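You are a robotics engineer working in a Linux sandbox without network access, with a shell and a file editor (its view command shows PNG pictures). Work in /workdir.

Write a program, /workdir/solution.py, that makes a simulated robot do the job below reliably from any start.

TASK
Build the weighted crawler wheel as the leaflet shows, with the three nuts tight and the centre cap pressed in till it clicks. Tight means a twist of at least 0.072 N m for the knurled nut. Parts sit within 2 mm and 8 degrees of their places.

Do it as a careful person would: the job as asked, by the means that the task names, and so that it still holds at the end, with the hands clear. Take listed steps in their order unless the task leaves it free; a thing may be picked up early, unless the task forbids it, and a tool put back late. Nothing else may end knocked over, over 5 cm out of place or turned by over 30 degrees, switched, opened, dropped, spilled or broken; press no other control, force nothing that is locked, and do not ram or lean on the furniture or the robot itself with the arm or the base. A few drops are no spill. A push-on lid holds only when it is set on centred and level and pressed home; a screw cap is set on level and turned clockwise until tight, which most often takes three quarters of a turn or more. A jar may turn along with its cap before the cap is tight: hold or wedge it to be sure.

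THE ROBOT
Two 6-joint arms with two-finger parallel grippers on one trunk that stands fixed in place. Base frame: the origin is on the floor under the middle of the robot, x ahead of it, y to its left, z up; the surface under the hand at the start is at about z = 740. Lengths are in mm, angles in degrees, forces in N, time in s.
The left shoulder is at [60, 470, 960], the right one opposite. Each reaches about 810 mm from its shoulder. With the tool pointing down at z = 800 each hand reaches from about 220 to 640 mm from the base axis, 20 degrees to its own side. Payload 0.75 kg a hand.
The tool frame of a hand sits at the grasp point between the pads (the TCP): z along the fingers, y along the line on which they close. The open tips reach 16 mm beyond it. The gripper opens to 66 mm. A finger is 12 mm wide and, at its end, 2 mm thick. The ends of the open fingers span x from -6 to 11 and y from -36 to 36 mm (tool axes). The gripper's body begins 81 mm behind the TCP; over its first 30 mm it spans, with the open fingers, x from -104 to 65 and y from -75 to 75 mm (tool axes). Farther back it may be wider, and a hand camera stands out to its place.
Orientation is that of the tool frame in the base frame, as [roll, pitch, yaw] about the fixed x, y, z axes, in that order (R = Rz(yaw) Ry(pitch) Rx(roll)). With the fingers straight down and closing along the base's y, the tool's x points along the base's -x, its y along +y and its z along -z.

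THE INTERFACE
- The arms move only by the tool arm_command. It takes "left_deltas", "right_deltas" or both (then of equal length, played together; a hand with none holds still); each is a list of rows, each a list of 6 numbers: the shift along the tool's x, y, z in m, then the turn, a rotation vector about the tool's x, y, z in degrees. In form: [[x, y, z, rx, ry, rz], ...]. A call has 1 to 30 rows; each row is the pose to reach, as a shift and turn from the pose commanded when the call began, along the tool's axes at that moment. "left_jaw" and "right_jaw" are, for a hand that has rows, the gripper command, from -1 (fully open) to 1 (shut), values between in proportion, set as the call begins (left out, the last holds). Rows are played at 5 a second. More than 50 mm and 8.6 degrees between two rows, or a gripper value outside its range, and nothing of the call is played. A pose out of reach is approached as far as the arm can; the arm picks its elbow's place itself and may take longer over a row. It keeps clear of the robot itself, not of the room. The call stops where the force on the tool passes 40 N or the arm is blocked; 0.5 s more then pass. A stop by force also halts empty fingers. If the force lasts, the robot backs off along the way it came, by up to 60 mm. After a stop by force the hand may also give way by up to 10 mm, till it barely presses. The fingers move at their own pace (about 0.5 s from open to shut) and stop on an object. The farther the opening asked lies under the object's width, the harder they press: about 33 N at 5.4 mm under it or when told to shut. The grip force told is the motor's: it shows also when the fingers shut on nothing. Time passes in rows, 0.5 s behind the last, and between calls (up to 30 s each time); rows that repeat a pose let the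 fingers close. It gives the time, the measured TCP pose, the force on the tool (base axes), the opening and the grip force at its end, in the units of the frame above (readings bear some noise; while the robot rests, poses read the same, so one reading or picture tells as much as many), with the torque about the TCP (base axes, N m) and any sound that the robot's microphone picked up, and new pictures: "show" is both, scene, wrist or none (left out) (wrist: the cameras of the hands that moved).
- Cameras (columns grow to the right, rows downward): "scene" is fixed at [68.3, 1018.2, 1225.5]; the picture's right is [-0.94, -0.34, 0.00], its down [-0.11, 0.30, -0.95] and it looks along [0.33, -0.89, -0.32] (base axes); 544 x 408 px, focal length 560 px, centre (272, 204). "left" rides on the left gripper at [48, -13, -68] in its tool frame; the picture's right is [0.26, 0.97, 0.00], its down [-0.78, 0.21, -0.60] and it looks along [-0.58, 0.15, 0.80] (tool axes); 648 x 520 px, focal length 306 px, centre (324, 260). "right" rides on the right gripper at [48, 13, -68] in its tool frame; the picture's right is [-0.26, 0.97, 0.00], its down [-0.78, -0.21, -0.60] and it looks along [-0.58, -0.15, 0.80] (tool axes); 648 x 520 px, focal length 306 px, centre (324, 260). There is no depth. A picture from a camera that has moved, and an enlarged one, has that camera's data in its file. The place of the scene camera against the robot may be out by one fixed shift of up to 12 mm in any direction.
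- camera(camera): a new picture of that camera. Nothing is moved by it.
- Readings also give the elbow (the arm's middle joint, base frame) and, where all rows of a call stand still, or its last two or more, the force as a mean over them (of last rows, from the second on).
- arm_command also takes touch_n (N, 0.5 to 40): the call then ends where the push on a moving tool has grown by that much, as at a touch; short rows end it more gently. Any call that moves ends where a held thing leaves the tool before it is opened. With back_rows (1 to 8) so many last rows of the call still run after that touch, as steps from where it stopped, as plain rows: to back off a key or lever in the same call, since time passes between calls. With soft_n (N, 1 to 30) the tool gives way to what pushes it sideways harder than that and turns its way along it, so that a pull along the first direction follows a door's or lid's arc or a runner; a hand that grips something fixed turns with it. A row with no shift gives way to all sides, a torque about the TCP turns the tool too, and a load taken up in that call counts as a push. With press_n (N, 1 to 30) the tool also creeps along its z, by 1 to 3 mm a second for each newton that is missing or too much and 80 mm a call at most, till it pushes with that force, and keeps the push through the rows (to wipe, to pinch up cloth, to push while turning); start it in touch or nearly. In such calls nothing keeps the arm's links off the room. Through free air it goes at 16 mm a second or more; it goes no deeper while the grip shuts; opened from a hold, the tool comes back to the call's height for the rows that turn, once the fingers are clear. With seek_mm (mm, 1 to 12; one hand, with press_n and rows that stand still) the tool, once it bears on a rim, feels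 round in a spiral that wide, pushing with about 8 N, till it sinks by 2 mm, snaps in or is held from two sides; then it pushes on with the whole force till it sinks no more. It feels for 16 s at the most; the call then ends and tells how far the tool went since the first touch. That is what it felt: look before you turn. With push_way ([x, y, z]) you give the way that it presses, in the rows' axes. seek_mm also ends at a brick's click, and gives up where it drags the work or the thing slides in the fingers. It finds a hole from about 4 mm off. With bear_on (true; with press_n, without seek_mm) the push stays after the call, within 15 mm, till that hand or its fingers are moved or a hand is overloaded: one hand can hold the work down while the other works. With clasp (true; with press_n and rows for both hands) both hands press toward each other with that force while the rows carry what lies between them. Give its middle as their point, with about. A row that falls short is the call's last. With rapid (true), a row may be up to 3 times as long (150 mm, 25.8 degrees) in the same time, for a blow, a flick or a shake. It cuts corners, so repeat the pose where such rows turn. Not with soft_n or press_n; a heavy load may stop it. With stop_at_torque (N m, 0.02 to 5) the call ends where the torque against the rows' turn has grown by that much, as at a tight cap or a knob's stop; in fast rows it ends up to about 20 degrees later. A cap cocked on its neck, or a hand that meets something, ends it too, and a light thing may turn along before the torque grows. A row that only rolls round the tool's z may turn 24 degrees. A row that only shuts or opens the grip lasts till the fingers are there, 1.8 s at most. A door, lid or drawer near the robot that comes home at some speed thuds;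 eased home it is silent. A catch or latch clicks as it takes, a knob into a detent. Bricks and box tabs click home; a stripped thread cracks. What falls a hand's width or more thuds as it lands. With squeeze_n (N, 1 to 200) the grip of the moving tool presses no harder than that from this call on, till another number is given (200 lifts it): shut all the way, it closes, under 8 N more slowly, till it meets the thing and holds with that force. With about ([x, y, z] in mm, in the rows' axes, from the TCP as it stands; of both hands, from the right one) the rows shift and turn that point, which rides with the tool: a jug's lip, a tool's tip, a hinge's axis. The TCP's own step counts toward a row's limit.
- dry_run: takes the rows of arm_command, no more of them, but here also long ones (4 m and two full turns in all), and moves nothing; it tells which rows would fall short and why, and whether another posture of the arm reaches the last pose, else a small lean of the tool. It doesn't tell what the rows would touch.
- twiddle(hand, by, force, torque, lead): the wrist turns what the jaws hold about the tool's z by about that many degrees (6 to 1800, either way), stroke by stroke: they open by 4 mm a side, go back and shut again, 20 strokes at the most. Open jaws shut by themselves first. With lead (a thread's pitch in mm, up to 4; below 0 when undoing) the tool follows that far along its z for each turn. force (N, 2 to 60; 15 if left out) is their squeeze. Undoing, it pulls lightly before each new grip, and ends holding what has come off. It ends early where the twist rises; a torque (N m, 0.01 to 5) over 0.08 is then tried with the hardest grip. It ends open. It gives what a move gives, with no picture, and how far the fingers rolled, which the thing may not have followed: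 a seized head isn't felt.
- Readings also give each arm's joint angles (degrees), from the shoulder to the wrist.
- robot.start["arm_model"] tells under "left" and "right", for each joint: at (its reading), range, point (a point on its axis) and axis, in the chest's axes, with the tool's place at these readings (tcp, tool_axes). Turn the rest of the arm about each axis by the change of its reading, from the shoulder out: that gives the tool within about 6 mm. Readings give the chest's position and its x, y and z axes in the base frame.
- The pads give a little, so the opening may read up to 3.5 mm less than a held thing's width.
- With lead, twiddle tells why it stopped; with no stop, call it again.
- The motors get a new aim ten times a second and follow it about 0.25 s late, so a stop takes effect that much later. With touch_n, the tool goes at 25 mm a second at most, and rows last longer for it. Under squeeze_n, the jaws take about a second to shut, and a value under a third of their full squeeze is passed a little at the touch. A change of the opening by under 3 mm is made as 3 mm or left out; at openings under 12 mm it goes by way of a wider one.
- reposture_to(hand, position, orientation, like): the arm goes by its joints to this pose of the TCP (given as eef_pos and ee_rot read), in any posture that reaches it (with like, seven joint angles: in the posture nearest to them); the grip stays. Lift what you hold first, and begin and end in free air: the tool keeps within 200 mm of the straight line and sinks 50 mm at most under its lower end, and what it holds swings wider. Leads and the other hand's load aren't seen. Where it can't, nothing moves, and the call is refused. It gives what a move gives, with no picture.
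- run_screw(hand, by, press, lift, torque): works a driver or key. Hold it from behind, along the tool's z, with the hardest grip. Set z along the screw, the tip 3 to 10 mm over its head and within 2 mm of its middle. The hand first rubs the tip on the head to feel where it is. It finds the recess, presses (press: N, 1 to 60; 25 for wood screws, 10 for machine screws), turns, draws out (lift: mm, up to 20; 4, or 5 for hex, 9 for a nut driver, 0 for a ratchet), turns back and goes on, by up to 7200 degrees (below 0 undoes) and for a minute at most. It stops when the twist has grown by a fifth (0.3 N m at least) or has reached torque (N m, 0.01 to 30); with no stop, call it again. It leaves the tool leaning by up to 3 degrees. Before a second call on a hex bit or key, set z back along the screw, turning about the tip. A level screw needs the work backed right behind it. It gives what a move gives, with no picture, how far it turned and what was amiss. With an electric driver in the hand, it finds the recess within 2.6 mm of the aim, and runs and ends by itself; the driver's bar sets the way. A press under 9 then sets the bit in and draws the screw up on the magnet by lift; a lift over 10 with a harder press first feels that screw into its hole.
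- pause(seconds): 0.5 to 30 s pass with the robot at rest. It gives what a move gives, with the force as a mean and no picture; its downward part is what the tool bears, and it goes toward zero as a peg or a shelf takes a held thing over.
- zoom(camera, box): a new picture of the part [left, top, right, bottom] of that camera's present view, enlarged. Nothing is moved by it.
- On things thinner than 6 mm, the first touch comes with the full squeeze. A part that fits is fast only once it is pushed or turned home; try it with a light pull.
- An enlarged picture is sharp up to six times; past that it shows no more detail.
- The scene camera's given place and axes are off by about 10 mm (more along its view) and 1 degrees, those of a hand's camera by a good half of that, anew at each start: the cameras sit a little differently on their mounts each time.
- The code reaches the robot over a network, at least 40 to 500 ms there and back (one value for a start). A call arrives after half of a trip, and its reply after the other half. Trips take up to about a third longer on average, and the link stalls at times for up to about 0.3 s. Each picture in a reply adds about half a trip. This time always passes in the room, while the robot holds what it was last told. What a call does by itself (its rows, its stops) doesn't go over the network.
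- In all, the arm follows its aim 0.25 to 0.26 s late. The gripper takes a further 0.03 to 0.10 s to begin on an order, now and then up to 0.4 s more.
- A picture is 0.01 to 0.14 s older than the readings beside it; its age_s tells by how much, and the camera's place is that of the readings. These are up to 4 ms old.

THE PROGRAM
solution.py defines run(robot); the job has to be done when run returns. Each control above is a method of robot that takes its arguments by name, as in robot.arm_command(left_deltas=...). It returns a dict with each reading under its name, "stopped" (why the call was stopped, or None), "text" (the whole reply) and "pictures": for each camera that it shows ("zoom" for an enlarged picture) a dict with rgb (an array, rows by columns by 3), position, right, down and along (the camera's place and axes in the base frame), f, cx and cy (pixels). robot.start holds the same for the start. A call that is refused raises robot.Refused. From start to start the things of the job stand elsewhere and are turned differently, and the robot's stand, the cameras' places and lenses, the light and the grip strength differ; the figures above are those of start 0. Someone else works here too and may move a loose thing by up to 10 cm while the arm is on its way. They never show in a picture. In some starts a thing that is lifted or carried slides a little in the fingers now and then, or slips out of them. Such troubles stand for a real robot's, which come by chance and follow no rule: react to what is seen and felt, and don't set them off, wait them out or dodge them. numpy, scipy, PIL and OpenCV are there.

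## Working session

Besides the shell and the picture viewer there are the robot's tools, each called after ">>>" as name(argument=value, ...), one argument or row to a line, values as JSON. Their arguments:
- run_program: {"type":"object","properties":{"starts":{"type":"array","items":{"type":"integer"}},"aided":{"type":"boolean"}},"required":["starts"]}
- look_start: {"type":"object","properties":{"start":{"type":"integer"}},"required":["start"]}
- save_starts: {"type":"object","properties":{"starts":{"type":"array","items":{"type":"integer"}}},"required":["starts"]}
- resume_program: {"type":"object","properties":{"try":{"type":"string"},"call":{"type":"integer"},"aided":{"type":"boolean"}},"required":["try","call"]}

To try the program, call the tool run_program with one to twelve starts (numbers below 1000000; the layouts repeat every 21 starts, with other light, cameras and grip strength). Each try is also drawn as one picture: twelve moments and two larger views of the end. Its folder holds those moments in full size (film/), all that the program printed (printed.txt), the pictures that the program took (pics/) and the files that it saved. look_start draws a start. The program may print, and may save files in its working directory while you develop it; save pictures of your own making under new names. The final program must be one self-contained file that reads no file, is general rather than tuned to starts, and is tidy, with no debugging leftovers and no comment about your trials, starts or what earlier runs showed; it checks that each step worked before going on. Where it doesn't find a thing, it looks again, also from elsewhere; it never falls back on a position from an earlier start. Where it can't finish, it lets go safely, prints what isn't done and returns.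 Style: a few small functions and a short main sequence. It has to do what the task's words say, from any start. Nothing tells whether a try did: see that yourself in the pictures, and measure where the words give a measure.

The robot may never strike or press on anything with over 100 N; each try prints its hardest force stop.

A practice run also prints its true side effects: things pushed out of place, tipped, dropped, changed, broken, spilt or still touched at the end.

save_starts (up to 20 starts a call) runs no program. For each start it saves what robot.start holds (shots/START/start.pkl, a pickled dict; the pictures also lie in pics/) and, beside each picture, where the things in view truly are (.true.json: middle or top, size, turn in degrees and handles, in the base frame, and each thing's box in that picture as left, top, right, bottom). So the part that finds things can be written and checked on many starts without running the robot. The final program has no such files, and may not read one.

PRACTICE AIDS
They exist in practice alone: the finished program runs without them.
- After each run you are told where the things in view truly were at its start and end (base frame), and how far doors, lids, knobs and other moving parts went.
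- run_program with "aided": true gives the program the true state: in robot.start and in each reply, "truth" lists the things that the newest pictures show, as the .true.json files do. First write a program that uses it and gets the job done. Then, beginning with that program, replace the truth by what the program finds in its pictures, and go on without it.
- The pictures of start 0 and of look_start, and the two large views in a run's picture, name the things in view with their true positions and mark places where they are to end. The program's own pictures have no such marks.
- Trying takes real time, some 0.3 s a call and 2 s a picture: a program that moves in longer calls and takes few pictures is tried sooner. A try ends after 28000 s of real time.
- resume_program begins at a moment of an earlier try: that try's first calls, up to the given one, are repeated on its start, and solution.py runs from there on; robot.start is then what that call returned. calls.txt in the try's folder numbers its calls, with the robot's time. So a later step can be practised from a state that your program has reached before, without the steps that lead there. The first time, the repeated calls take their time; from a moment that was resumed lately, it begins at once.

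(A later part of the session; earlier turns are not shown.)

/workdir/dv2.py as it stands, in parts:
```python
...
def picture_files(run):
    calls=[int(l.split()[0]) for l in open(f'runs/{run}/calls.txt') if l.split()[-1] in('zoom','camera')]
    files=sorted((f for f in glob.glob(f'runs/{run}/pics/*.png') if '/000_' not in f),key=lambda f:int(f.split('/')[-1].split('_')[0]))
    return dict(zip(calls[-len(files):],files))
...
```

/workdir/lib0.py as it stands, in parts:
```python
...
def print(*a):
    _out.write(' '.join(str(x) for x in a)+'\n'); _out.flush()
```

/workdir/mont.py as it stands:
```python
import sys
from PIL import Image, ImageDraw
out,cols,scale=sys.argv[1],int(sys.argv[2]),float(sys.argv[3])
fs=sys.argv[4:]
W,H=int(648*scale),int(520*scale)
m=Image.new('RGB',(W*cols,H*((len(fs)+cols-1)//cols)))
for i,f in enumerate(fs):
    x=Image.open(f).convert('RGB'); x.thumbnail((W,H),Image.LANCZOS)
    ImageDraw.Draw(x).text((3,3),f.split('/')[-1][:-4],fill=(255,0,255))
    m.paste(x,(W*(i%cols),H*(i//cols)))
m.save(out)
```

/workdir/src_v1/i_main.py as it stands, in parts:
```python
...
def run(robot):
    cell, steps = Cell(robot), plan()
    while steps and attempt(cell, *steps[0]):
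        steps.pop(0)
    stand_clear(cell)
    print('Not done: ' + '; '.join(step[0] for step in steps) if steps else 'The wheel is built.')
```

>>> run_program(
  starts=[1008,1009,1010,1011,1013,1016,1018,1020,1021,1023,1025,1027],
  aided=false,
)

```text
start 1008: the program ran to its end; ended at 1953 s after 752 calls; force stops 0; side effects: none; picture: runs/037_start1008/film.png
truly, at the start (base frame, mm): wheel barrel middle [568.0, -83.0, 765.0], turned -81.0 degrees; brass slug middle [506.0, 118.0, 762.0], turned -89.0 degrees; brass slug middle [533.0, -192.0, 755.0], turned 91.0 degrees; brass slug middle [550.0, 63.0, 762.0], turned 147.0 degrees; brass slug middle [514.0, -154.0, 755.0], turned 52.0 degrees; brass slug middle [584.0, 31.0, 762.0], turned 30.0 degrees; brass slug middle [477.0, -70.0, 755.0], turned -99.0 degrees; hex hub middle [600.0, 144.0, 760.0], turned 173.0 degrees; spoked face middle [466.0, 282.0, 747.0], turned -108.0 degrees; crawler tyre middle [590.0, -288.0, 768.0], turned -86.0 degrees; bead ring middle [464.0, -288.0, 757.0], turned -92.0 degrees; knurled nut middle [436.0, -503.0, 745.0], turned 152.0 degrees; knurled nut middle [316.0, -277.0, 745.0], turned 169.0 degrees; knurled nut middle [279.0, -330.0, 745.0], turned -46.0 degrees; centre cap middle [437.0, -445.0, 755.0], turned 78.0 degrees; wheel tyre board middle [530.0, -345.0, 747.0], turned -92.0 degrees
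truly, at the end (base frame, mm): wheel barrel middle [336.0, -8.0, 765.0], turned -50.0 degrees; brass slug middle [347.0, -22.0, 759.0], turned -173.0 degrees; brass slug middle [330.0, -24.0, 759.0], turned 42.0 degrees; brass slug middle [341.0, 8.0, 759.0], turned 174.0 degrees; brass slug middle [353.0, -5.0, 759.0], turned 108.0 degrees; brass slug middle [324.0, 5.0, 759.0], turned -88.0 degrees; brass slug middle [318.0, -11.0, 759.0], turned -41.0 degrees; hex hub middle [336.0, -9.0, 757.0], turned 130.0 degrees; spoked face middle [336.0, -8.0, 773.0], turned -170.0 degrees; crawler tyre middle [336.0, -8.0, 762.0], turned -93.0 degrees; bead ring middle [336.0, -8.0, 783.0], turned -50.0 degrees; knurled nut middle [314.0, 0.0, 791.0], turned -80.0 degrees; knurled nut middle [353.0, 7.0, 791.0], turned -97.0 degrees; knurled nut middle [340.0, -31.0, 791.0], turned 72.0 degrees; centre cap middle [336.0, -8.0, 785.0], turned 141.0 degrees; wheel tyre board middle [530.0, -345.0, 747.0], turned -92.0 degrees
A nut is tight: it resists 0.114 N m.
A nut is tight: it resists 0.114 N m.
A nut is tight: it resists 0.120 N m.
The wheel is built.

start 1009: the program ran to its end; ended at 2006 s after 871 calls; force stops 0; side effects: none; picture: runs/037_start1009/film.png
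truly, at the start (base frame, mm): wheel barrel middle [532.0, -50.0, 765.0], turned -105.0 degrees; brass slug middle [498.0, 179.0, 762.0], turned -90.0 degrees; brass slug middle [459.0, -155.0, 755.0], turned -13.0 degrees; brass slug middle [413.0, 127.0, 762.0], turned 22.0 degrees; brass slug middle [470.0, -28.0, 755.0], turned -154.0 degrees; brass slug middle [324.0, 135.0, 755.0], turned 110.0 degrees; brass slug middle [499.0, 14.0, 755.0], turned 35.0 degrees; hex hub middle [418.0, 227.0, 760.0], turned -18.0 degrees; spoked face middle [476.0, 331.0, 747.0], turned -124.0 degrees; crawler tyre middle [577.0, -229.0, 768.0], turned 8.0 degrees; bead ring middle [460.0, -246.0, 757.0], turned -90.0 degrees; knurled nut middle [660.0, -120.0, 745.0], turned -72.0 degrees; knurled nut middle [380.0, -328.0, 745.0], turned -103.0 degrees; centre cap middle [401.0, -160.0, 748.0], turned -113.0 degrees; wheel weight board middle [528.0, 169.0, 747.0], turned -90.0 degrees
truly, at the end (base frame, mm): wheel barrel middle [348.0, 15.0, 765.0], turned -53.0 degrees; brass slug middle [338.0, 29.0, 759.0], turned 139.0 degrees; brass slug middle [359.0, 1.0, 759.0], turned -24.0 degrees; brass slug middle [341.0, -1.0, 759.0], turned 30.0 degrees; brass slug middle [330.0, 13.0, 759.0], turned -100.0 degrees; brass slug middle [365.0, 17.0, 759.0], turned 86.0 degrees; brass slug middle [355.0, 31.0, 759.0], turned 52.0 degrees; spoked face middle [348.0, 15.0, 773.0], turned -173.0 degrees; crawler tyre middle [348.0, 15.0, 762.0], turned 0.0 degrees; bead ring middle [348.0, 15.0, 783.0], turned -53.0 degrees; knurled nut middle [327.0, 24.0, 791.0], turned -121.0 degrees; knurled nut middle [366.0, 29.0, 791.0], turned 98.0 degrees; knurled nut middle [351.0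, -8.0, 791.0], turned -6.0 degrees; centre cap middle [348.0, 15.0, 785.0], turned 141.0 degrees; wheel tyre board middle [528.0, -301.0, 747.0], turned -90.0 degrees; blue phase lead middle [604.0, 367.0, 750.0]
A nut is tight: it resists 0.120 N m.
A nut is tight: it resists 0.114 N m.
A nut is tight: it resists 0.120 N m.
Could not fit a centre cap: the centre cap is not where it was.
Could not fit a centre cap: the centre cap is not where it was.
Could not fit a centre cap: the centre cap is not where it was.
Could not fit a centre cap: the centre cap is not where it was.
The wheel is built.

start 1010: the program ran to its end; ended at 2162 s after 802 calls; force stops 0; side effects: none; picture: runs/037_start1010/film.png
truly, at the start (base frame, mm): wheel barrel middle [546.0, -16.0, 765.0], turned -77.0 degrees; brass slug middle [498.0, 229.0, 762.0], turned -90.0 degrees; brass slug middle [667.0, 287.0, 755.0], turned 95.0 degrees; brass slug middle [324.0, 249.0, 755.0], turned 26.0 degrees; brass slug middle [414.0, 108.0, 762.0], turned -85.0 degrees; brass slug middle [542.0, 272.0, 762.0], turned 97.0 degrees; brass slug middle [390.0, 39.0, 755.0], turned 50.0 degrees; hex hub middle [541.0, 49.0, 753.0], turned 36.0 degrees; spoked face middle [397.0, 375.0, 747.0], turned -180.0 degrees; crawler tyre middle [350.0, -116.0, 761.0], turned -2.0 degrees; bead ring middle [460.0, -196.0, 757.0], turned -90.0 degrees; knurled nut middle [461.0, -95.0, 745.0], turned 79.0 degrees; knurled nut middle [392.0, -30.0, 745.0], turned 68.0 degrees; knurled nut middle [473.0, 31.0, 745.0], turned 76.0 degrees; centre cap middle [556.0, -392.0, 748.0], turned 31.0 degrees; wheel weight board middle [528.0, 219.0, 747.0], turned -90.0 degrees
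truly, at the end (base frame, mm): wheel barrel middle [339.0, 5.0, 765.0], turned -73.0 degrees; brass slug middle [327.0, -8.0, 759.0], turned -127.0 degrees; brass slug middle [344.0, -12.0, 759.0], turned -42.0 degrees; brass slug middle [351.0, 18.0, 759.0], turned 12.0 degrees; brass slug middle [356.0, 0.0, 759.0], turned -146.0 degrees; brass slug middle [334.0, 22.0, 759.0], turned -51.0 degrees; brass slug middle [322.0, 9.0, 759.0], turned -4.0 degrees; hex hub middle [339.0, 5.0, 757.0], turned -133.0 degrees; spoked face middle [339.0, 5.0, 773.0], turned 46.0 degrees; crawler tyre middle [339.0, 6.0, 762.0], turned -58.0 degrees; bead ring middle [339.0, 5.0, 783.0], turned -73.0 degrees; knurled nut middle [322.0, 21.0, 791.0], turned 141.0 degrees; knurled nut middle [334.0, -17.0, 791.0], turned 147.0 degrees; knurled nut middle [361.0, 11.0, 791.0], turned 114.0 degrees; centre cap middle [339.0, 5.0, 785.0], turned 47.0 degrees; wheel tyre board middle [528.0, -251.0, 747.0], turned -90.0 degrees
A nut is tight: it resists 0.120 N m.
A nut is tight: it resists 0.114 N m.
A nut is tight: it resists 0.120 N m.
The wheel is built.

start 1011: the program ran to its end; ended at 2353 s after 883 calls; force stops 0; side effects: none; picture: runs/037_start1011/film.png
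truly, at the start (base frame, mm): wheel barrel middle [556.0, -10.0, 765.0], turned -80.0 degrees; brass slug middle [498.0, 229.0, 762.0], turned -90.0 degrees; brass slug middle [402.0, -6.0, 755.0], turned 155.0 degrees; brass slug middle [382.0, 367.0, 755.0], turned 136.0 degrees; brass slug middle [395.0, -46.0, 755.0], turned 103.0 degrees; brass slug middle [462.0, 315.0, 762.0], turned -158.0 degrees; brass slug middle [425.0, 309.0, 762.0], turned -177.0 degrees; hex hub middle [387.0, 232.0, 746.0], turned 83.0 degrees; spoked face middle [588.0, 154.0, 754.0], turned 165.0 degrees; crawler tyre middle [576.0, -127.0, 768.0], turned -179.0 degrees; bead ring middle [464.0, -177.0, 757.0], turned -87.0 degrees; knurled nut middle [333.0, -187.0, 745.0], turned 63.0 degrees; knurled nut middle [621.0, -378.0, 745.0], turned 122.0 degrees; centre cap middle [350.0, -143.0, 748.0], turned -176.0 degrees; wheel weight board middle [528.0, 219.0, 747.0], turned -90.0 degrees; blue phase lead middle [604.0, 417.0, 750.0]
truly, at the end (base frame, mm): wheel barrel middle [324.0, -5.0, 765.0], turned -176.0 degrees; brass slug middle [317.0, -21.0, 759.0], turned 3.0 degrees; brass slug middle [307.0, -7.0, 759.0], turned -40.0 degrees; brass slug middle [342.0, -4.0, 759.0], turned -176.0 degrees; brass slug middle [315.0, 10.0, 759.0], turned -150.0 degrees; brass slug middle [332.0, 11.0, 759.0], turned -44.0 degrees; brass slug middle [334.0, -20.0, 759.0], turned -176.0 degrees; hex hub middle [325.0, -5.0, 757.0], turned 124.0 degrees; spoked face middle [324.0, -6.0, 773.0], turned -56.0 degrees; crawler tyre middle [324.0, -6.0, 762.0], turned 49.0 degrees; bead ring middle [325.0, -6.0, 783.0], turned -56.0 degrees; knurled nut middle [326.0, -28.0,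 791.0], turned -103.0 degrees; knurled nut middle [304.0, 5.0, 791.0], turned 164.0 degrees; knurled nut middle [344.0, 7.0, 791.0], turned -82.0 degrees; centre cap middle [324.0, -6.0, 785.0], turned -39.0 degrees; blue phase lead middle [604.0, 417.0, 750.0]
Could not fit a hex hub: the hex hub is not where it was.
A nut is tight: it resists 0.090 N m.
Could not fit a knurled nut: the knurled nut is not in the fingers.
Could not tighten a nut: the left arm was stopped (stopped in row 25 (left hand): the held thing left the tool; the commanded pose is now the measured one).
A nut is tight: it resists 0.120 N m.
A nut is tight: it resists 0.114 N m.
The wheel is built.

start 1013: the program ran to its end; ended at 535 s after 273 calls; force stops 0; side effects: none; picture: runs/037_start1013/film.png
truly, at the start (base frame, mm): wheel barrel middle [524.0, -23.0, 765.0], turned -103.0 degrees; brass slug middle [499.0, 232.0, 762.0], turned -88.0 degrees; brass slug middle [625.0, 112.0, 762.0], turned 79.0 degrees; brass slug middle [595.0, 173.0, 762.0], turned 79.0 degrees; brass slug middle [598.0, 138.0, 762.0], turned -52.0 degrees; brass slug middle [582.0, 215.0, 762.0], turned 132.0 degrees; brass slug middle [335.0, 83.0, 755.0], turned -79.0 degrees; hex hub middle [644.0, 218.0, 760.0], turned -72.0 degrees; spoked face middle [387.0, 19.0, 747.0], turned -104.0 degrees; crawler tyre middle [574.0, -226.0, 768.0], turned -90.0 degrees; bead ring middle [460.0, -196.0, 757.0], turned -90.0 degrees; knurled nut middle [488.0, -247.0, 752.0], turned 88.0 degrees; knurled nut middle [507.0, -312.0, 752.0], turned -70.0 degrees; knurled nut middle [398.0, -353.0, 746.0], turned -89.0 degrees; centre cap middle [551.0, -378.0, 748.0], turned -94.0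 degrees; wheel tyre board middle [528.0, -251.0, 747.0], turned -90.0 degrees
truly, at the end (base frame, mm): wheel barrel middle [343.0, 2.0, 779.0], turned -31.0 degrees; brass slug middle [499.0, 232.0, 762.0], turned -88.0 degrees; brass slug middle [625.0, 112.0, 762.0], turned 79.0 degrees; brass slug middle [595.0, 173.0, 762.0], turned 79.0 degrees; brass slug middle [598.0, 138.0, 762.0], turned -52.0 degrees; brass slug middle [582.0, 215.0, 762.0], turned 132.0 degrees; brass slug middle [335.0, 83.0, 755.0], turned -79.0 degrees; hex hub middle [444.0, 54.0, 753.0], turned 44.0 degrees; spoked face middle [334.0, 5.0, 747.0], turned -100.0 degrees; crawler tyre middle [574.0, -226.0, 768.0], turned -90.0 degrees; bead ring middle [460.0, -196.0, 757.0], turned -90.0 degrees; knurled nut middle [488.0, -247.0, 752.0], turned 88.0 degrees; knurled nut middle [507.0, -312.0, 752.0], turned -70.0 degrees; knurled nut middle [398.0, -353.0, 746.0], turned -89.0 degrees; centre cap middle [551.0, -378.0, 748.0], turned -94.0 degrees; wheel tyre board middle [528.0, -251.0, 747.0], turned -90.0 degrees
Could not set the barrel up: the spoked face is not where it was.
Could not fit a hex hub: the wheel is not where it was.
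Could not fit a hex hub: the wheel is not where it was.
Could not fit a hex hub: the wheel is not where it was.
Could not fit a hex hub: the wheel is not where it was.
Could not fit a hex hub: the wheel is not where it was.
Could not fit a hex hub: the wheel is not where it was.
Not done: fit a hex hub; fit a brass slug; fit a brass slug; fit a brass slug; fit a brass slug; fit a brass slug; fit a brass slug; fit a spoked face; fit a tyre; fit a bead ring; fit a knurled nut; tighten a nut; fit a knurled nut; tighten a nut; fit a knurled nut; tighten a nut; fit a centre cap

start 1016: the program ran to its end; ended at 1799 s after 706 calls; force stops 0; side effects: none; picture: runs/037_start1016/film.png
truly, at the start (base frame, mm): wheel barrel middle [543.0, -44.0, 765.0], turned -107.0 degrees; brass slug middle [501.0, 214.0, 762.0], turned -90.0 degrees; brass slug middle [436.0, 25.0, 755.0], turned -40.0 degrees; brass slug middle [451.0, 339.0, 745.0], turned 1.0 degrees; brass slug middle [607.0, -67.0, 755.0], turned -110.0 degrees; brass slug middle [646.0, 133.0, 762.0], turned -26.0 degrees; brass slug middle [428.0, 189.0, 762.0], turned -125.0 degrees; hex hub middle [604.0, 288.0, 760.0], turned -41.0 degrees; spoked face middle [412.0, 106.0, 752.0], turned -146.0 degrees; crawler tyre middle [577.0, -312.0, 768.0], turned 0.0 degrees; bead ring middle [435.0, -189.0, 757.0], turned -89.0 degrees; knurled nut middle [455.0, -249.0, 752.0], turned 91.0 degrees; knurled nut middle [388.0, -249.0, 752.0], turned 82.0 degrees; knurled nut middle [426.0, -55.0, 745.0], turned -22.0 degrees; centre cap middle [386.0, 38.0, 748.0], turned -22.0 degrees; wheel tyre board middle [504.0, -244.0, 747.0], turned -89.0 degrees
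truly, at the end (base frame, mm): wheel barrel middle [326.0, 15.0, 765.0], turned -48.0 degrees; brass slug middle [314.0, 28.0, 759.0], turned 164.0 degrees; brass slug middle [338.0, 2.0, 759.0], turned 134.0 degrees; brass slug middle [343.0, 19.0, 759.0], turned -63.0 degrees; brass slug middle [331.0, 32.0, 759.0], turned 109.0 degrees; brass slug middle [309.0, 11.0, 759.0], turned -9.0 degrees; brass slug middle [321.0, -1.0, 759.0], turned -125.0 degrees; hex hub middle [326.0, 15.0, 757.0], turned -109.0 degrees; spoked face middle [326.0, 14.0, 773.0], turned -48.0 degrees; crawler tyre middle [326.0, 15.0, 762.0], turned -4.0 degrees; bead ring middle [327.0, 14.0, 783.0], turned -48.0 degrees; knurled nut middle [343.0, 30.0, 791.0], turned -166.0 degrees; knurled nut middle [331.0, -8.0, 791.0], turned 151.0 degrees; knurled nut middle [304.0, 22.0, 791.0], turned 74.0 degrees; centre cap middle [326.0, 14.0, 785.0], turned 58.0 degrees; wheel tyre board middle [504.0, -243.0, 747.0], turned -89.0 degrees
A nut is tight: it resists 0.120 N m.
A nut is tight: it resists 0.120 N m.
A nut is tight: it resists 0.120 N m.
The wheel is built.

start 1018: the program ran to its end; ended at 1866 s after 739 calls; force stops 0; side effects: none; picture: runs/037_start1018/film.png
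truly, at the start (base frame, mm): wheel barrel middle [553.0, 1.0, 765.0], turned -70.0 degrees; brass slug middle [498.0, 229.0, 762.0], turned -90.0 degrees; brass slug middle [529.0, 295.0, 762.0], turned -154.0 degrees; brass slug middle [436.0, 382.0, 755.0], turned -153.0 degrees; brass slug middle [557.0, 117.0, 762.0], turned 171.0 degrees; brass slug middle [516.0, -104.0, 755.0], turned 175.0 degrees; brass slug middle [451.0, 301.0, 762.0], turned -70.0 degrees; hex hub middle [370.0, 132.0, 753.0], turned -16.0 degrees; spoked face middle [385.0, 228.0, 751.0], turned -122.0 degrees; crawler tyre middle [574.0, -226.0, 768.0], turned -90.0 degrees; bead ring middle [460.0, -196.0, 757.0], turned -90.0 degrees; knurled nut middle [742.0, -277.0, 745.0], turned 122.0 degrees; knurled nut middle [374.0, -408.0, 745.0], turned -59.0 degrees; knurled nut middle [557.0, -78.0, 745.0], turned -142.0 degrees; centre cap middle [620.0, -378.0, 748.0], turned 31.0 degrees; wheel weight board middle [528.0, 219.0, 747.0], turned -90.0 degrees
truly, at the end (base frame, mm): wheel barrel middle [321.0, 8.0, 765.0], turned -48.0 degrees; brass slug middle [315.0, -9.0, 759.0], turned -88.0 degrees; brass slug middle [303.0, 4.0, 759.0], turned 154.0 degrees; brass slug middle [332.0, -5.0, 759.0], turned 86.0 degrees; brass slug middle [309.0, 21.0, 759.0], turned -27.0 degrees; brass slug middle [326.0, 25.0, 759.0], turned -27.0 degrees; brass slug middle [337.0, 11.0, 759.0], turned -122.0 degrees; spoked face middle [320.0, 8.0, 773.0], turned -168.0 degrees; crawler tyre middle [321.0, 8.0, 762.0], turned -93.0 degrees; bead ring middle [321.0, 8.0, 783.0], turned -48.0 degrees; knurled nut middle [325.0, -15.0, 791.0], turned 146.0 degrees; knurled nut middle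 [299.0, 15.0, 791.0], turned 57.0 degrees; knurled nut middle [338.0, 23.0, 791.0], turned -33.0 degrees; centre cap middle [320.0, 8.0, 785.0], turned 59.0 degrees; wheel tyre board middle [528.0, -251.0, 747.0], turned -90.0 degrees; blue phase lead middle [604.0, 417.0, 750.0]
A nut is tight: it resists 0.108 N m.
A nut is tight: it resists 0.120 N m.
A nut is tight: it resists 0.120 N m.
The wheel is built.

start 1020: the program ran to its end; ended at 2151 s after 900 calls; force stops 0; side effects: none; picture: runs/037_start1020/film.png
truly, at the start (base frame, mm): wheel barrel middle [534.0, -27.0, 765.0], turned -106.0 degrees; brass slug middle [498.0, 229.0, 762.0], turned -90.0 degrees; brass slug middle [412.0, 277.0, 762.0], turned 8.0 degrees; brass slug middle [298.0, 281.0, 755.0], turned 25.0 degrees; brass slug middle [695.0, 273.0, 755.0], turned -178.0 degrees; brass slug middle [584.0, 53.0, 755.0], turned 155.0 degrees; brass slug middle [317.0, 193.0, 755.0], turned -71.0 degrees; hex hub middle [518.0, 303.0, 760.0], turned 9.0 degrees; spoked face middle [616.0, 313.0, 754.0], turned 65.0 degrees; crawler tyre middle [391.0, 0.0, 761.0], turned -88.0 degrees; bead ring middle [462.0, -188.0, 757.0], turned -89.0 degrees; knurled nut middle [557.0, -145.0, 752.0], turned -43.0 degrees; knurled nut middle [423.0, -418.0, 745.0], turned 110.0 degrees; centre cap middle [377.0, -290.0, 748.0], turned 59.0 degrees; wheel weight board middle [528.0, 219.0, 747.0], turned -90.0 degrees; wheel tyre board middle [531.0, -243.0, 747.0], turned -89.0 degrees
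truly, at the end (base frame, mm): wheel barrel middle [334.0, -13.0, 765.0], turned -47.0 degrees; brass slug middle [321.0, 0.0, 759.0], turned 164.0 degrees; brass slug middle [329.0, -29.0, 759.0], turned 11.0 degrees; brass slug middle [345.0, -26.0, 759.0], turned -67.0 degrees; brass slug middle [339.0, 3.0, 759.0], turned 178.0 degrees; brass slug middle [317.0, -17.0, 759.0], turned 123.0 degrees; brass slug middle [350.0, -9.0, 759.0], turned -85.0 degrees; spoked face middle [333.0, -13.0, 773.0], turned 73.0 degrees; crawler tyre middle [333.0, -13.0, 762.0], turned -138.0 degrees; bead ring middle [333.0, -13.0, 783.0], turned -47.0 degrees; knurled nut middle [312.0, -6.0, 791.0], turned 53.0 degrees; knurled nut middle [339.0, -35.0, 791.0], turned 34.0 degrees; knurled nut middle [351.0, 3.0, 791.0], turned 25.0 degrees; centre cap middle [333.0, -13.0, 785.0], turned 54.0 degrees; wheel weight board middle [528.0, 219.0, 747.0], turned -90.0 degrees; wheel tyre board middle [531.0, -243.0, 747.0], turned -89.0 degrees
A nut is tight: it resists 0.090 N m.
Could not fit a knurled nut: the knurled nut is not where it was.
A nut is tight: it resists 0.096 N m.
A nut is tight: it resists 0.096 N m.
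The wheel is built.

start 1021: the program ran to its end; ended at 1982 s after 821 calls; force stops 0; side effects: none; picture: runs/037_start1021/film.png
truly, at the start (base frame, mm): wheel barrel middle [542.0, -44.0, 765.0], turned -77.0 degrees; brass slug middle [508.0, 219.0, 762.0], turned -91.0 degrees; brass slug middle [530.0, 26.0, 755.0], turned -67.0 degrees; brass slug middle [365.0, 49.0, 755.0], turned -43.0 degrees; brass slug middle [475.0, 39.0, 755.0], turned 38.0 degrees; brass slug middle [584.0, 283.0, 762.0], turned -179.0 degrees; brass slug middle [398.0, 188.0, 745.0], turned 88.0 degrees; hex hub middle [402.0, 306.0, 746.0], turned 85.0 degrees; spoked face middle [616.0, 129.0, 754.0], turned 158.0 degrees; crawler tyre middle [664.0, -352.0, 767.0], turned -87.0 degrees; bead ring middle [460.0, -196.0, 757.0], turned -90.0 degrees; knurled nut middle [395.0, -222.0, 746.0], turned -90.0 degrees; knurled nut middle [496.0, -298.0, 752.0], turned 173.0 degrees; knurled nut middle [566.0, -351.0, 752.0], turned 153.0 degrees; centre cap middle [618.0, -110.0, 748.0], turned -136.0 degrees; wheel tyre board middle [528.0, -251.0, 747.0], turned -90.0 degrees
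truly, at the end (base frame, mm): wheel barrel middle [342.0, 3.0, 765.0], turned -52.0 degrees; brass slug middle [360.0, 5.0, 759.0], turned -37.0 degrees; brass slug middle [349.0, 19.0, 759.0], turned 111.0 degrees; brass slug middle [353.0, -11.0, 759.0], turned 6.0 degrees; brass slug middle [332.0, 17.0, 759.0], turned 91.0 degrees; brass slug middle [325.0, 0.0, 759.0], turned -127.0 degrees; brass slug middle [336.0, -13.0, 759.0], turned -113.0 degrees; hex hub middle [342.0, 3.0, 757.0], turned -112.0 degrees; spoked face middle [342.0, 3.0, 773.0], turned -52.0 degrees; crawler tyre middle [342.0, 3.0, 762.0], turned 124.0 degrees; bead ring middle [343.0, 3.0, 783.0], turned 68.0 degrees; knurled nut middle [361.0, 17.0, 791.0], turned 156.0 degrees; knurled nut middle [346.0, -20.0, 791.0], turned 49.0 degrees; knurled nut middle [321.0, 11.0, 791.0], turned 15.0 degrees; centre cap middle [342.0, 3.0, 785.0], turned -172.0 degrees; wheel tyre board middle [528.0, -251.0, 747.0], turned -90.0 degrees
Could not fit a hex hub: the hex hub is not in the fingers.
A nut is tight: it resists 0.120 N m.
A nut is tight: it resists 0.120 N m.
A nut is tight: it resists 0.120 N m.
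The wheel is built.

start 1023: the program ran to its end; ended at 2182 s after 818 calls; force stops 0; side effects: none; picture: runs/037_start1023/film.png
truly, at the start (base frame, mm): wheel barrel middle [530.0, -42.0, 765.0], turned -82.0 degrees; brass slug middle [498.0, 179.0, 762.0], turned -90.0 degrees; brass slug middle [574.0, 180.0, 762.0], turned -24.0 degrees; brass slug middle [324.0, 45.0, 755.0], turned -116.0 degrees; brass slug middle [642.0, 31.0, 755.0], turned 8.0 degrees; brass slug middle [467.0, -66.0, 755.0], turned -70.0 degrees; brass slug middle [548.0, 301.0, 745.0], turned -1.0 degrees; hex hub middle [468.0, -120.0, 753.0], turned -153.0 degrees; spoked face middle [658.0, 222.0, 752.0], turned -149.0 degrees; crawler tyre middle [584.0, -239.0, 768.0], turned 161.0 degrees; bead ring middle [457.0, -243.0, 757.0], turned -92.0 degrees; knurled nut middle [647.0, -89.0, 745.0], turned -111.0 degrees; knurled nut middle [452.0, -296.0, 752.0], turned -56.0 degrees; knurled nut middle [577.0, -119.0, 745.0], turned -136.0 degrees; centre cap middle [517.0, -467.0, 750.0], turned 75.0 degrees; wheel weight board middle [528.0, 169.0, 747.0], turned -90.0 degrees
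truly, at the end (base frame, mm): wheel barrel middle [312.0, 20.0, 765.0], turned -56.0 degrees; brass slug middle [329.0, 21.0, 759.0], turned -131.0 degrees; brass slug middle [321.0, 5.0, 759.0], turned 40.0 degrees; brass slug middle [302.0, 34.0, 759.0], turned 161.0 degrees; brass slug middle [294.0, 18.0, 759.0], turned 53.0 degrees; brass slug middle [319.0, 36.0, 759.0], turned -125.0 degrees; brass slug middle [304.0, 4.0, 759.0], turned 4.0 degrees; spoked face middle [312.0, 19.0, 773.0], turned -176.0 degrees; crawler tyre middle [312.0, 20.0, 762.0], turned 150.0 degrees; bead ring middle [312.0, 19.0, 783.0], turned -56.0 degrees; knurled nut middle [313.0, -3.0, 791.0], turned -64.0 degrees; knurled nut middle [331.0, 33.0, 791.0], turned 51.0 degrees; knurled nut middle [291.0, 30.0, 791.0], turned -20.0 degrees; centre cap middle [312.0, 19.0, 785.0], turned -97.0 degrees; wheel tyre board middle [524.0, -296.0, 747.0], turned -93.0 degrees; blue phase lead middle [604.0, 367.0, 750.0]
Could not tighten a nut: the left arm was stopped (stopped in row 24 (left hand): the held thing left the tool; the commanded pose is now the measured one).
Could not tighten a nut: the left arm was stopped (stopped in row 25 (left hand): the held thing left the tool; the commanded pose is now the measured one).
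A nut is tight: it resists 0.120 N m.
A nut is tight: it resists 0.120 N m.
A nut is tight: it resists 0.108 N m.
The wheel is built.

start 1025: the program ran to its end; ended at 1898 s after 700 calls; force stops 0; side effects: none; picture: runs/037_start1025/film.png
truly, at the start (base frame, mm): wheel barrel middle [565.0, 8.0, 765.0], turned -73.0 degrees; brass slug middle [500.0, 239.0, 762.0], turned -90.0 degrees; brass slug middle [283.0, 169.0, 755.0], turned -20.0 degrees; brass slug middle [475.0, 117.0, 762.0], turned -164.0 degrees; brass slug middle [606.0, 302.0, 762.0], turned 90.0 degrees; brass slug middle [437.0, 46.0, 755.0], turned -57.0 degrees; brass slug middle [468.0, 368.0, 745.0], turned 180.0 degrees; hex hub middle [390.0, 355.0, 753.0], turned 10.0 degrees; spoked face middle [608.0, 184.0, 754.0], turned -77.0 degrees; crawler tyre middle [574.0, -226.0, 768.0], turned -90.0 degrees; bead ring middle [460.0, -196.0, 757.0], turned -90.0 degrees; knurled nut middle [370.0, 23.0, 745.0], turned 42.0 degrees; knurled nut middle [603.0, -382.0, 745.0], turned -39.0 degrees; knurled nut middle [653.0, -129.0, 746.0], turned 139.0 degrees; centre cap middle [573.0, -98.0, 748.0], turned 100.0 degrees; wheel tyre board middle [528.0, -251.0, 747.0], turned -90.0 degrees
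truly, at the end (base frame, mm): wheel barrel middle [322.0, -15.0, 765.0], turned 172.0 degrees; brass slug middle [312.0, -28.0, 759.0], turned -6.0 degrees; brass slug middle [329.0, -31.0, 759.0], turned 2.0 degrees; brass slug middle [333.0, -1.0, 759.0], turned -55.0 degrees; brass slug middle [316.0, 1.0, 759.0], turned 47.0 degrees; brass slug middle [339.0, -17.0, 759.0], turned -1.0 degrees; brass slug middle [305.0, -12.0, 759.0], turned -113.0 degrees; hex hub middle [322.0, -15.0, 757.0], turned 52.0 degrees; spoked face middle [323.0, -15.0, 773.0], turned 52.0 degrees; crawler tyre middle [323.0, -15.0, 762.0], turned 54.0 degrees; bead ring middle [323.0, -15.0, 783.0], turned 52.0 degrees; knurled nut middle [319.0, -38.0, 791.0], turned -164.0 degrees; knurled nut middle [344.0, -6.0, 791.0], turned -148.0 degrees; knurled nut middle [653.0, -129.0, 746.0], turned 139.0 degrees; centre cap middle [573.0, -98.0, 748.0], turned 100.0 degrees; wheel tyre board middle [528.0, -251.0, 747.0], turned -90.0 degrees
Could not set the barrel up: the left arm was stopped (stopped in row 8 (left hand): the held thing left the tool; the commanded pose is now the measured one).
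A nut is tight: it resists 0.096 N m.
A nut is tight: it resists 0.090 N m.
Could not fit a knurled nut: the knurled nut cannot be reached where it lies.
Could not fit a knurled nut: the knurled nut cannot be reached where it lies.
Could not fit a knurled nut: the knurled nut cannot be reached where it lies.
Could not fit a knurled nut: the knurled nut cannot be reached where it lies.
Could not fit a knurled nut: the knurled nut cannot be reached where it lies.
Could not fit a knurled nut: the knurled nut cannot be reached where it lies.
Not done: fit a knurled nut; tighten a nut; fit a centre cap

start 1027: the program ran to its end; ended at 1142 s after 541 calls; force stops 0; side effects: none; picture: runs/037_start1027/film.png
truly, at the start (base frame, mm): wheel barrel middle [528.0, -10.0, 765.0], turned -68.0 degrees; brass slug middle [498.0, 229.0, 762.0], turned -90.0 degrees; brass slug middle [594.0, 277.0, 762.0], turned 24.0 degrees; brass slug middle [519.0, 283.0, 762.0], turned -75.0 degrees; brass slug middle [586.0, 107.0, 762.0], turned 70.0 degrees; brass slug middle [471.0, 330.0, 762.0], turned -106.0 degrees; brass slug middle [590.0, 75.0, 755.0], turned -160.0 degrees; hex hub middle [583.0, 203.0, 760.0], turned 18.0 degrees; spoked face middle [445.0, 236.0, 754.0], turned 96.0 degrees; crawler tyre middle [564.0, -223.0, 768.0], turned -101.0 degrees; bead ring middle [458.0, -171.0, 757.0], turned -101.0 degrees; knurled nut middle [446.0, -304.0, 752.0], turned -150.0 degrees; knurled nut middle [476.0, -328.0, 752.0], turned -37.0 degrees; knurled nut middle [402.0, -122.0, 746.0], turned 82.0 degrees; centre cap middle [555.0, -392.0, 748.0], turned 48.0 degrees; wheel weight board middle [528.0, 219.0, 747.0], turned -90.0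 degrees
truly, at the end (base frame, mm): wheel barrel middle [343.0, 8.0, 765.0], turned -156.0 degrees; brass slug middle [342.0, -9.0, 759.0], turned -78.0 degrees; brass slug middle [345.0, 26.0, 759.0], turned 57.0 degrees; brass slug middle [357.0, -2.0, 759.0], turned -154.0 degrees; brass slug middle [359.0, 15.0, 759.0], turned 51.0 degrees; brass slug middle [329.0, 19.0, 759.0], turned 152.0 degrees; brass slug middle [327.0, 1.0, 759.0], turned -179.0 degrees; hex hub middle [343.0, 8.0, 757.0], turned 144.0 degrees; spoked face middle [343.0, 9.0, 773.0], turned 84.0 degrees; crawler tyre middle [344.0, 9.0, 762.0], turned -91.0 degrees; bead ring middle [344.0, 9.0, 783.0], turned -36.0 degrees; knurled nut middle [369.0, 36.0, 788.0], turned -22.0 degrees; knurled nut middle [476.0, -328.0, 752.0], turned -37.0 degrees; knurled nut middle [352.0, -13.0, 791.0], turned 80.0 degrees; centre cap middle [555.0, -392.0, 748.0], turned 48.0 degrees; wheel tyre board middle [514.0, -238.0, 747.0], turned -101.0 degrees
A nut is tight: it resists 0.120 N m.
Could not tighten a nut: the fingers have lost hold of a nut.
Could not tighten a nut: the fingers have lost hold of a nut.
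Could not tighten a nut: the fingers have lost hold of a nut.
Could not tighten a nut: the fingers have lost hold of a nut.
Could not tighten a nut: the fingers have lost hold of a nut.
Could not tighten a nut: the fingers have lost hold of a nut.
Not done: tighten a nut; fit a knurled nut; tighten a nut; fit a centre cap
```

```bash
cd /workdir; ls runs/037_start1027 | head; ls runs/037_start1027/pics | wc -l; ls runs/037_start1027/pics | grep png | tail -60 | tr '\n' ' '; echo; sed -n '440,500p' runs/037_start1027/calls.txt | awk '{printf "%s:%s:%s ", $1,$2,$4}'; cat mo.sh; cat dv2.py | head -60
```

```text
calls.txt
film
film.png
pics
printed.txt
solution.py
296
272_zoom.png 274_zoom.png 283_zoom.png 288_zoom.png 296_zoom.png 297_zoom.png 304_zoom.png 306_zoom.png 315_zoom.png 316_zoom.png 323_zoom.png 325_zoom.png 332_zoom.png 333_zoom.png 341_zoom.png 345_zoom.png 352_zoom.png 353_zoom.png 361_zoom.png 363_zoom.png 369_zoom.png 370_zoom.png 377_zoom.png 380_zoom.png 386_zoom.png 391_zoom.png 393_zoom.png 400_zoom.png 401_zoom.png 411_zoom.png 413_zoom.png 420_zoom.png 426_zoom.png 433_zoom.png 441_zoom.png 448_zoom.png 454_zoom.png 460_zoom.png 473_zoom.png 476_zoom.png 483_zoom.png 489_zoom.png 498_zoom.png 509_zoom.png 523_zoom.png 530_zoom.png 531_zoom.png 539_zoom.png 542_zoom.png 545_zoom.png 552_zoom.png 554_zoom.png 563_zoom.png 566_zoom.png 573_zoom.png 575_zoom.png 581_zoom.png 583_zoom.png 589_zoom.png 592_zoom.png 
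440:899.9:arm_command 441:902.8:arm_command 442:914.2:arm_command 443:916.4:arm_command 444:917.8:arm_command 445:917.9:zoom 446:920.1:arm_command 447:922.2:arm_command 448:924.3:arm_command 449:927.3:arm_command 450:936.3:arm_command 451:938.5:arm_command 452:939.7:arm_command 453:941.8:arm_command 454:944.2:arm_command 455:946.8:arm_command 456:946.9:zoom 457:949.0:arm_command 458:951.0:arm_command 459:954.0:arm_command 460:957.0:arm_command 461:959.1:arm_command 462:959.9:arm_command 463:963.3:arm_command 464:965.9:arm_command 465:966.8:reposture_to 466:972.8:arm_command 467:973.6:reposture_to 468:976.6:arm_command 469:976.6:zoom 470:979.1:arm_command 471:980.9:arm_command 472:982.5:arm_command 473:984.8:arm_command 474:991.6:arm_command 475:996.0:arm_command 476:996.1:zoom 477:996.2:zoom 478:998.9:arm_command 479:1001.3:arm_command 480:1002.5:arm_command 481:1006.0:arm_command 482:1007.7:arm_command 483:1009.7:arm_command 484:1011.1:arm_command 485:1011.2:zoom 486:1014.6:arm_command 487:1014.6:zoom 488:1018.6:arm_command 489:1023.5:arm_command 490:1023.5:zoom 491:1025.8:arm_command 492:1027.8:arm_command 493:1030.7:arm_command 494:1032.9:arm_command 495:1033.7:arm_command 496:1039.9:arm_command 497:1040.0:zoom 498:1046.8:arm_command 499:1046.9:zoom 500:1049.1:arm_command #!/bin/bash
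# mo.sh cols scale files...
c=$1; s=$2; shift; shift; python mont.py v/a.png $c $s "$@"
for f in('a_core','b_shapes','c_vision','d_cell','e_survey','f_handle','g_build','h_nuts','devdraw'): exec(open(f'src/{f}.py').read())
import pickle,glob,time
np.set_printoptions(precision=2,suppress=True,linewidth=200)
def dbg(*a): pass
def show(*a): pass
def nearest_truth(*a): pass
def unpack(d):
    v=View.__new__(View); v.__dict__.update(d); v.load=None; v.arm=type('A',(),dict(mount=d['mount'],side=d['side'])); return v
def load(s):
    d=pickle.load(open(glob.glob(f'runs/*_start{s}/data.pkl')[-1],'rb')); d['views']=[unpack(v) for v in d['views']]; return d
STARTS=[63,65,66,67,68,70,72,75,76,77,78,80]
NAMES={'brass slug':SLUGS,'hex hub':HUBS,'knurled nut':NUTS,'centre cap':CAPS,'spoked face':FACES,'bead ring':RINGS,'crawler tyre':TYRES,'wheel barrel':BARRELS}
import json
def shots(run):
    out=[]; f=open(f'runs/{run}/views.pkl','rb')
    while True:
        try: d=pickle.load(f)
        except EOFError: return out
        out.append(d)
def picture(run,n,name='zoom'):
    return cv2.imread(glob.glob(f'runs/{run}/pics/%03d_{name}.png'%n)[0])[...,::-1].copy()
def picture_files(run):
    calls=[int(l.split()[0]) for l in open(f'runs/{run}/calls.txt') if l.split()[-1] in('zoom','camera')]
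    files=sorted((f for f in glob.glob(f'runs/{run}/pics/*.png') if '/000_' not in f),key=lambda f:int(f.split('/')[-1].split('_')[0]))
    return dict(zip(calls[-len(files):],files))
def rgb_of(f): return cv2.imread(f)[...,::-1].copy()
def view_of(d,files):
    v=unpack(d); v.rgb=rgb_of(files[d['n']]); return v
def overview_of(d,files):
    n=max(k for k,f in files.items() if k<d['n'] and 'zoom' not in f and d['side'] in f); v=unpack(d); v.rgb=rgb_of(files[n]); j=json.load(open(files[n][:-3]+'json'))
    v.f=j['f']; v.centre=np.array([j['cx'],j['cy']])-.5; return v,n
import base64,zlib
KINDS={k:v for k,v in list(globals().items()) if isinstance(v,Kind)}
def restore(f):
    st=pickle.loads(zlib.decompress(base64.b64decode(open(glob.glob(f)[0]).read()))); c=Cell.__new__(Cell)
    def P(x):
        if x is None: return None
        p=Part(KINDS[x[0]],x[1]); p.grip=x[2]; p.score=x[3]; return p
    c.__dict__.update(st['rest']); c.ground=st['ground']; c.barrel=P(st['barrel']); c.loose=[P(x) for x in st['loose']]; c.fitted=[(KINDS[k],T) for k,T in st['fitted']]; c.arms=[]
    for d in st['arms']:
        a=Arm.__new__(Arm); a.__dict__.update(d); a.load=None; c.arms.append(a); a.pair=c.arms
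    return c
```

```bash
cd /workdir; python - <<'E'
exec(open('dv2.py').read())
F=picture_files('037_start1027')
ks=[k for k in F if 465<=k<=515]
print([(k,F[k].split('/')[-1]) for k in ks])
import subprocess
subprocess.run(['./mo.sh','4','0.5']+[F[k] for k in ks[:12]])
E
```

```text
[(469, '523_zoom.png'), (476, '530_zoom.png'), (477, '531_zoom.png'), (485, '539_zoom.png'), (487, '542_zoom.png'), (490, '545_zoom.png'), (497, '552_zoom.png'), (499, '554_zoom.png'), (508, '563_zoom.png'), (510, '566_zoom.png')]
```

View /workdir/v/a.png

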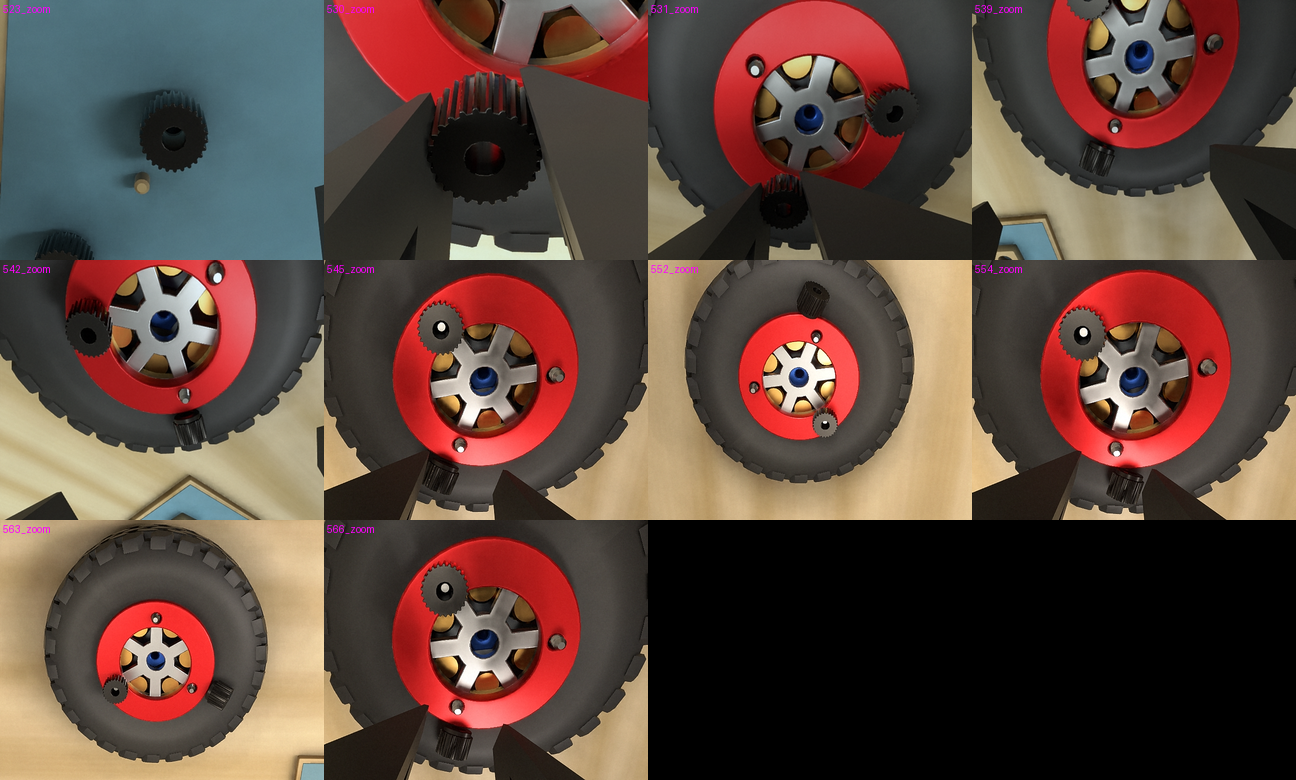

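```bash
cd /workdir; python - <<'E'
exec(open('dv2.py').read())
F=picture_files('037_start1009')
ks=[k for k in F if k>=735]
print([(k,F[k].split('/')[-1][:-4]) for k in ks])
import subprocess
subprocess.run(['./mo.sh','8','0.3']+[F[k] for k in ks[:48]])
E
```

```text
[(735, '799_zoom'), (741, '805_zoom'), (752, '816_zoom'), (768, '833_zoom'), (770, '835_zoom'), (773, '838_zoom'), (775, '840_zoom'), (777, '842_zoom'), (779, '844_zoom'), (781, '846_left'), (783, '848_left'), (784, '849_zoom'), (786, '851_left'), (788, '853_left'), (789, '854_zoom'), (791, '856_zoom'), (793, '858_zoom'), (795, '860_zoom'), (797, '862_left'), (799, '864_left'), (800, '865_zoom'), (801, '866_zoom'), (803, '868_left'), (805, '870_left'), (806, '871_zoom'), (808, '874_zoom'), (810, '876_zoom'), (813, '879_zoom'), (815, '881_left'), (817, '883_left'), (819, '885_left'), (821, '887_left'), (823, '889_left'), (825, '891_left'), (826, '892_zoom'), (829, '895_zoom'), (838, '904_zoom'), (843, '909_zoom'), (850, '916_zoom'), (855, '922_zoom'), (861, '928_zoom'), (862, '929_zoom'), (870, '937_zoom')]
```

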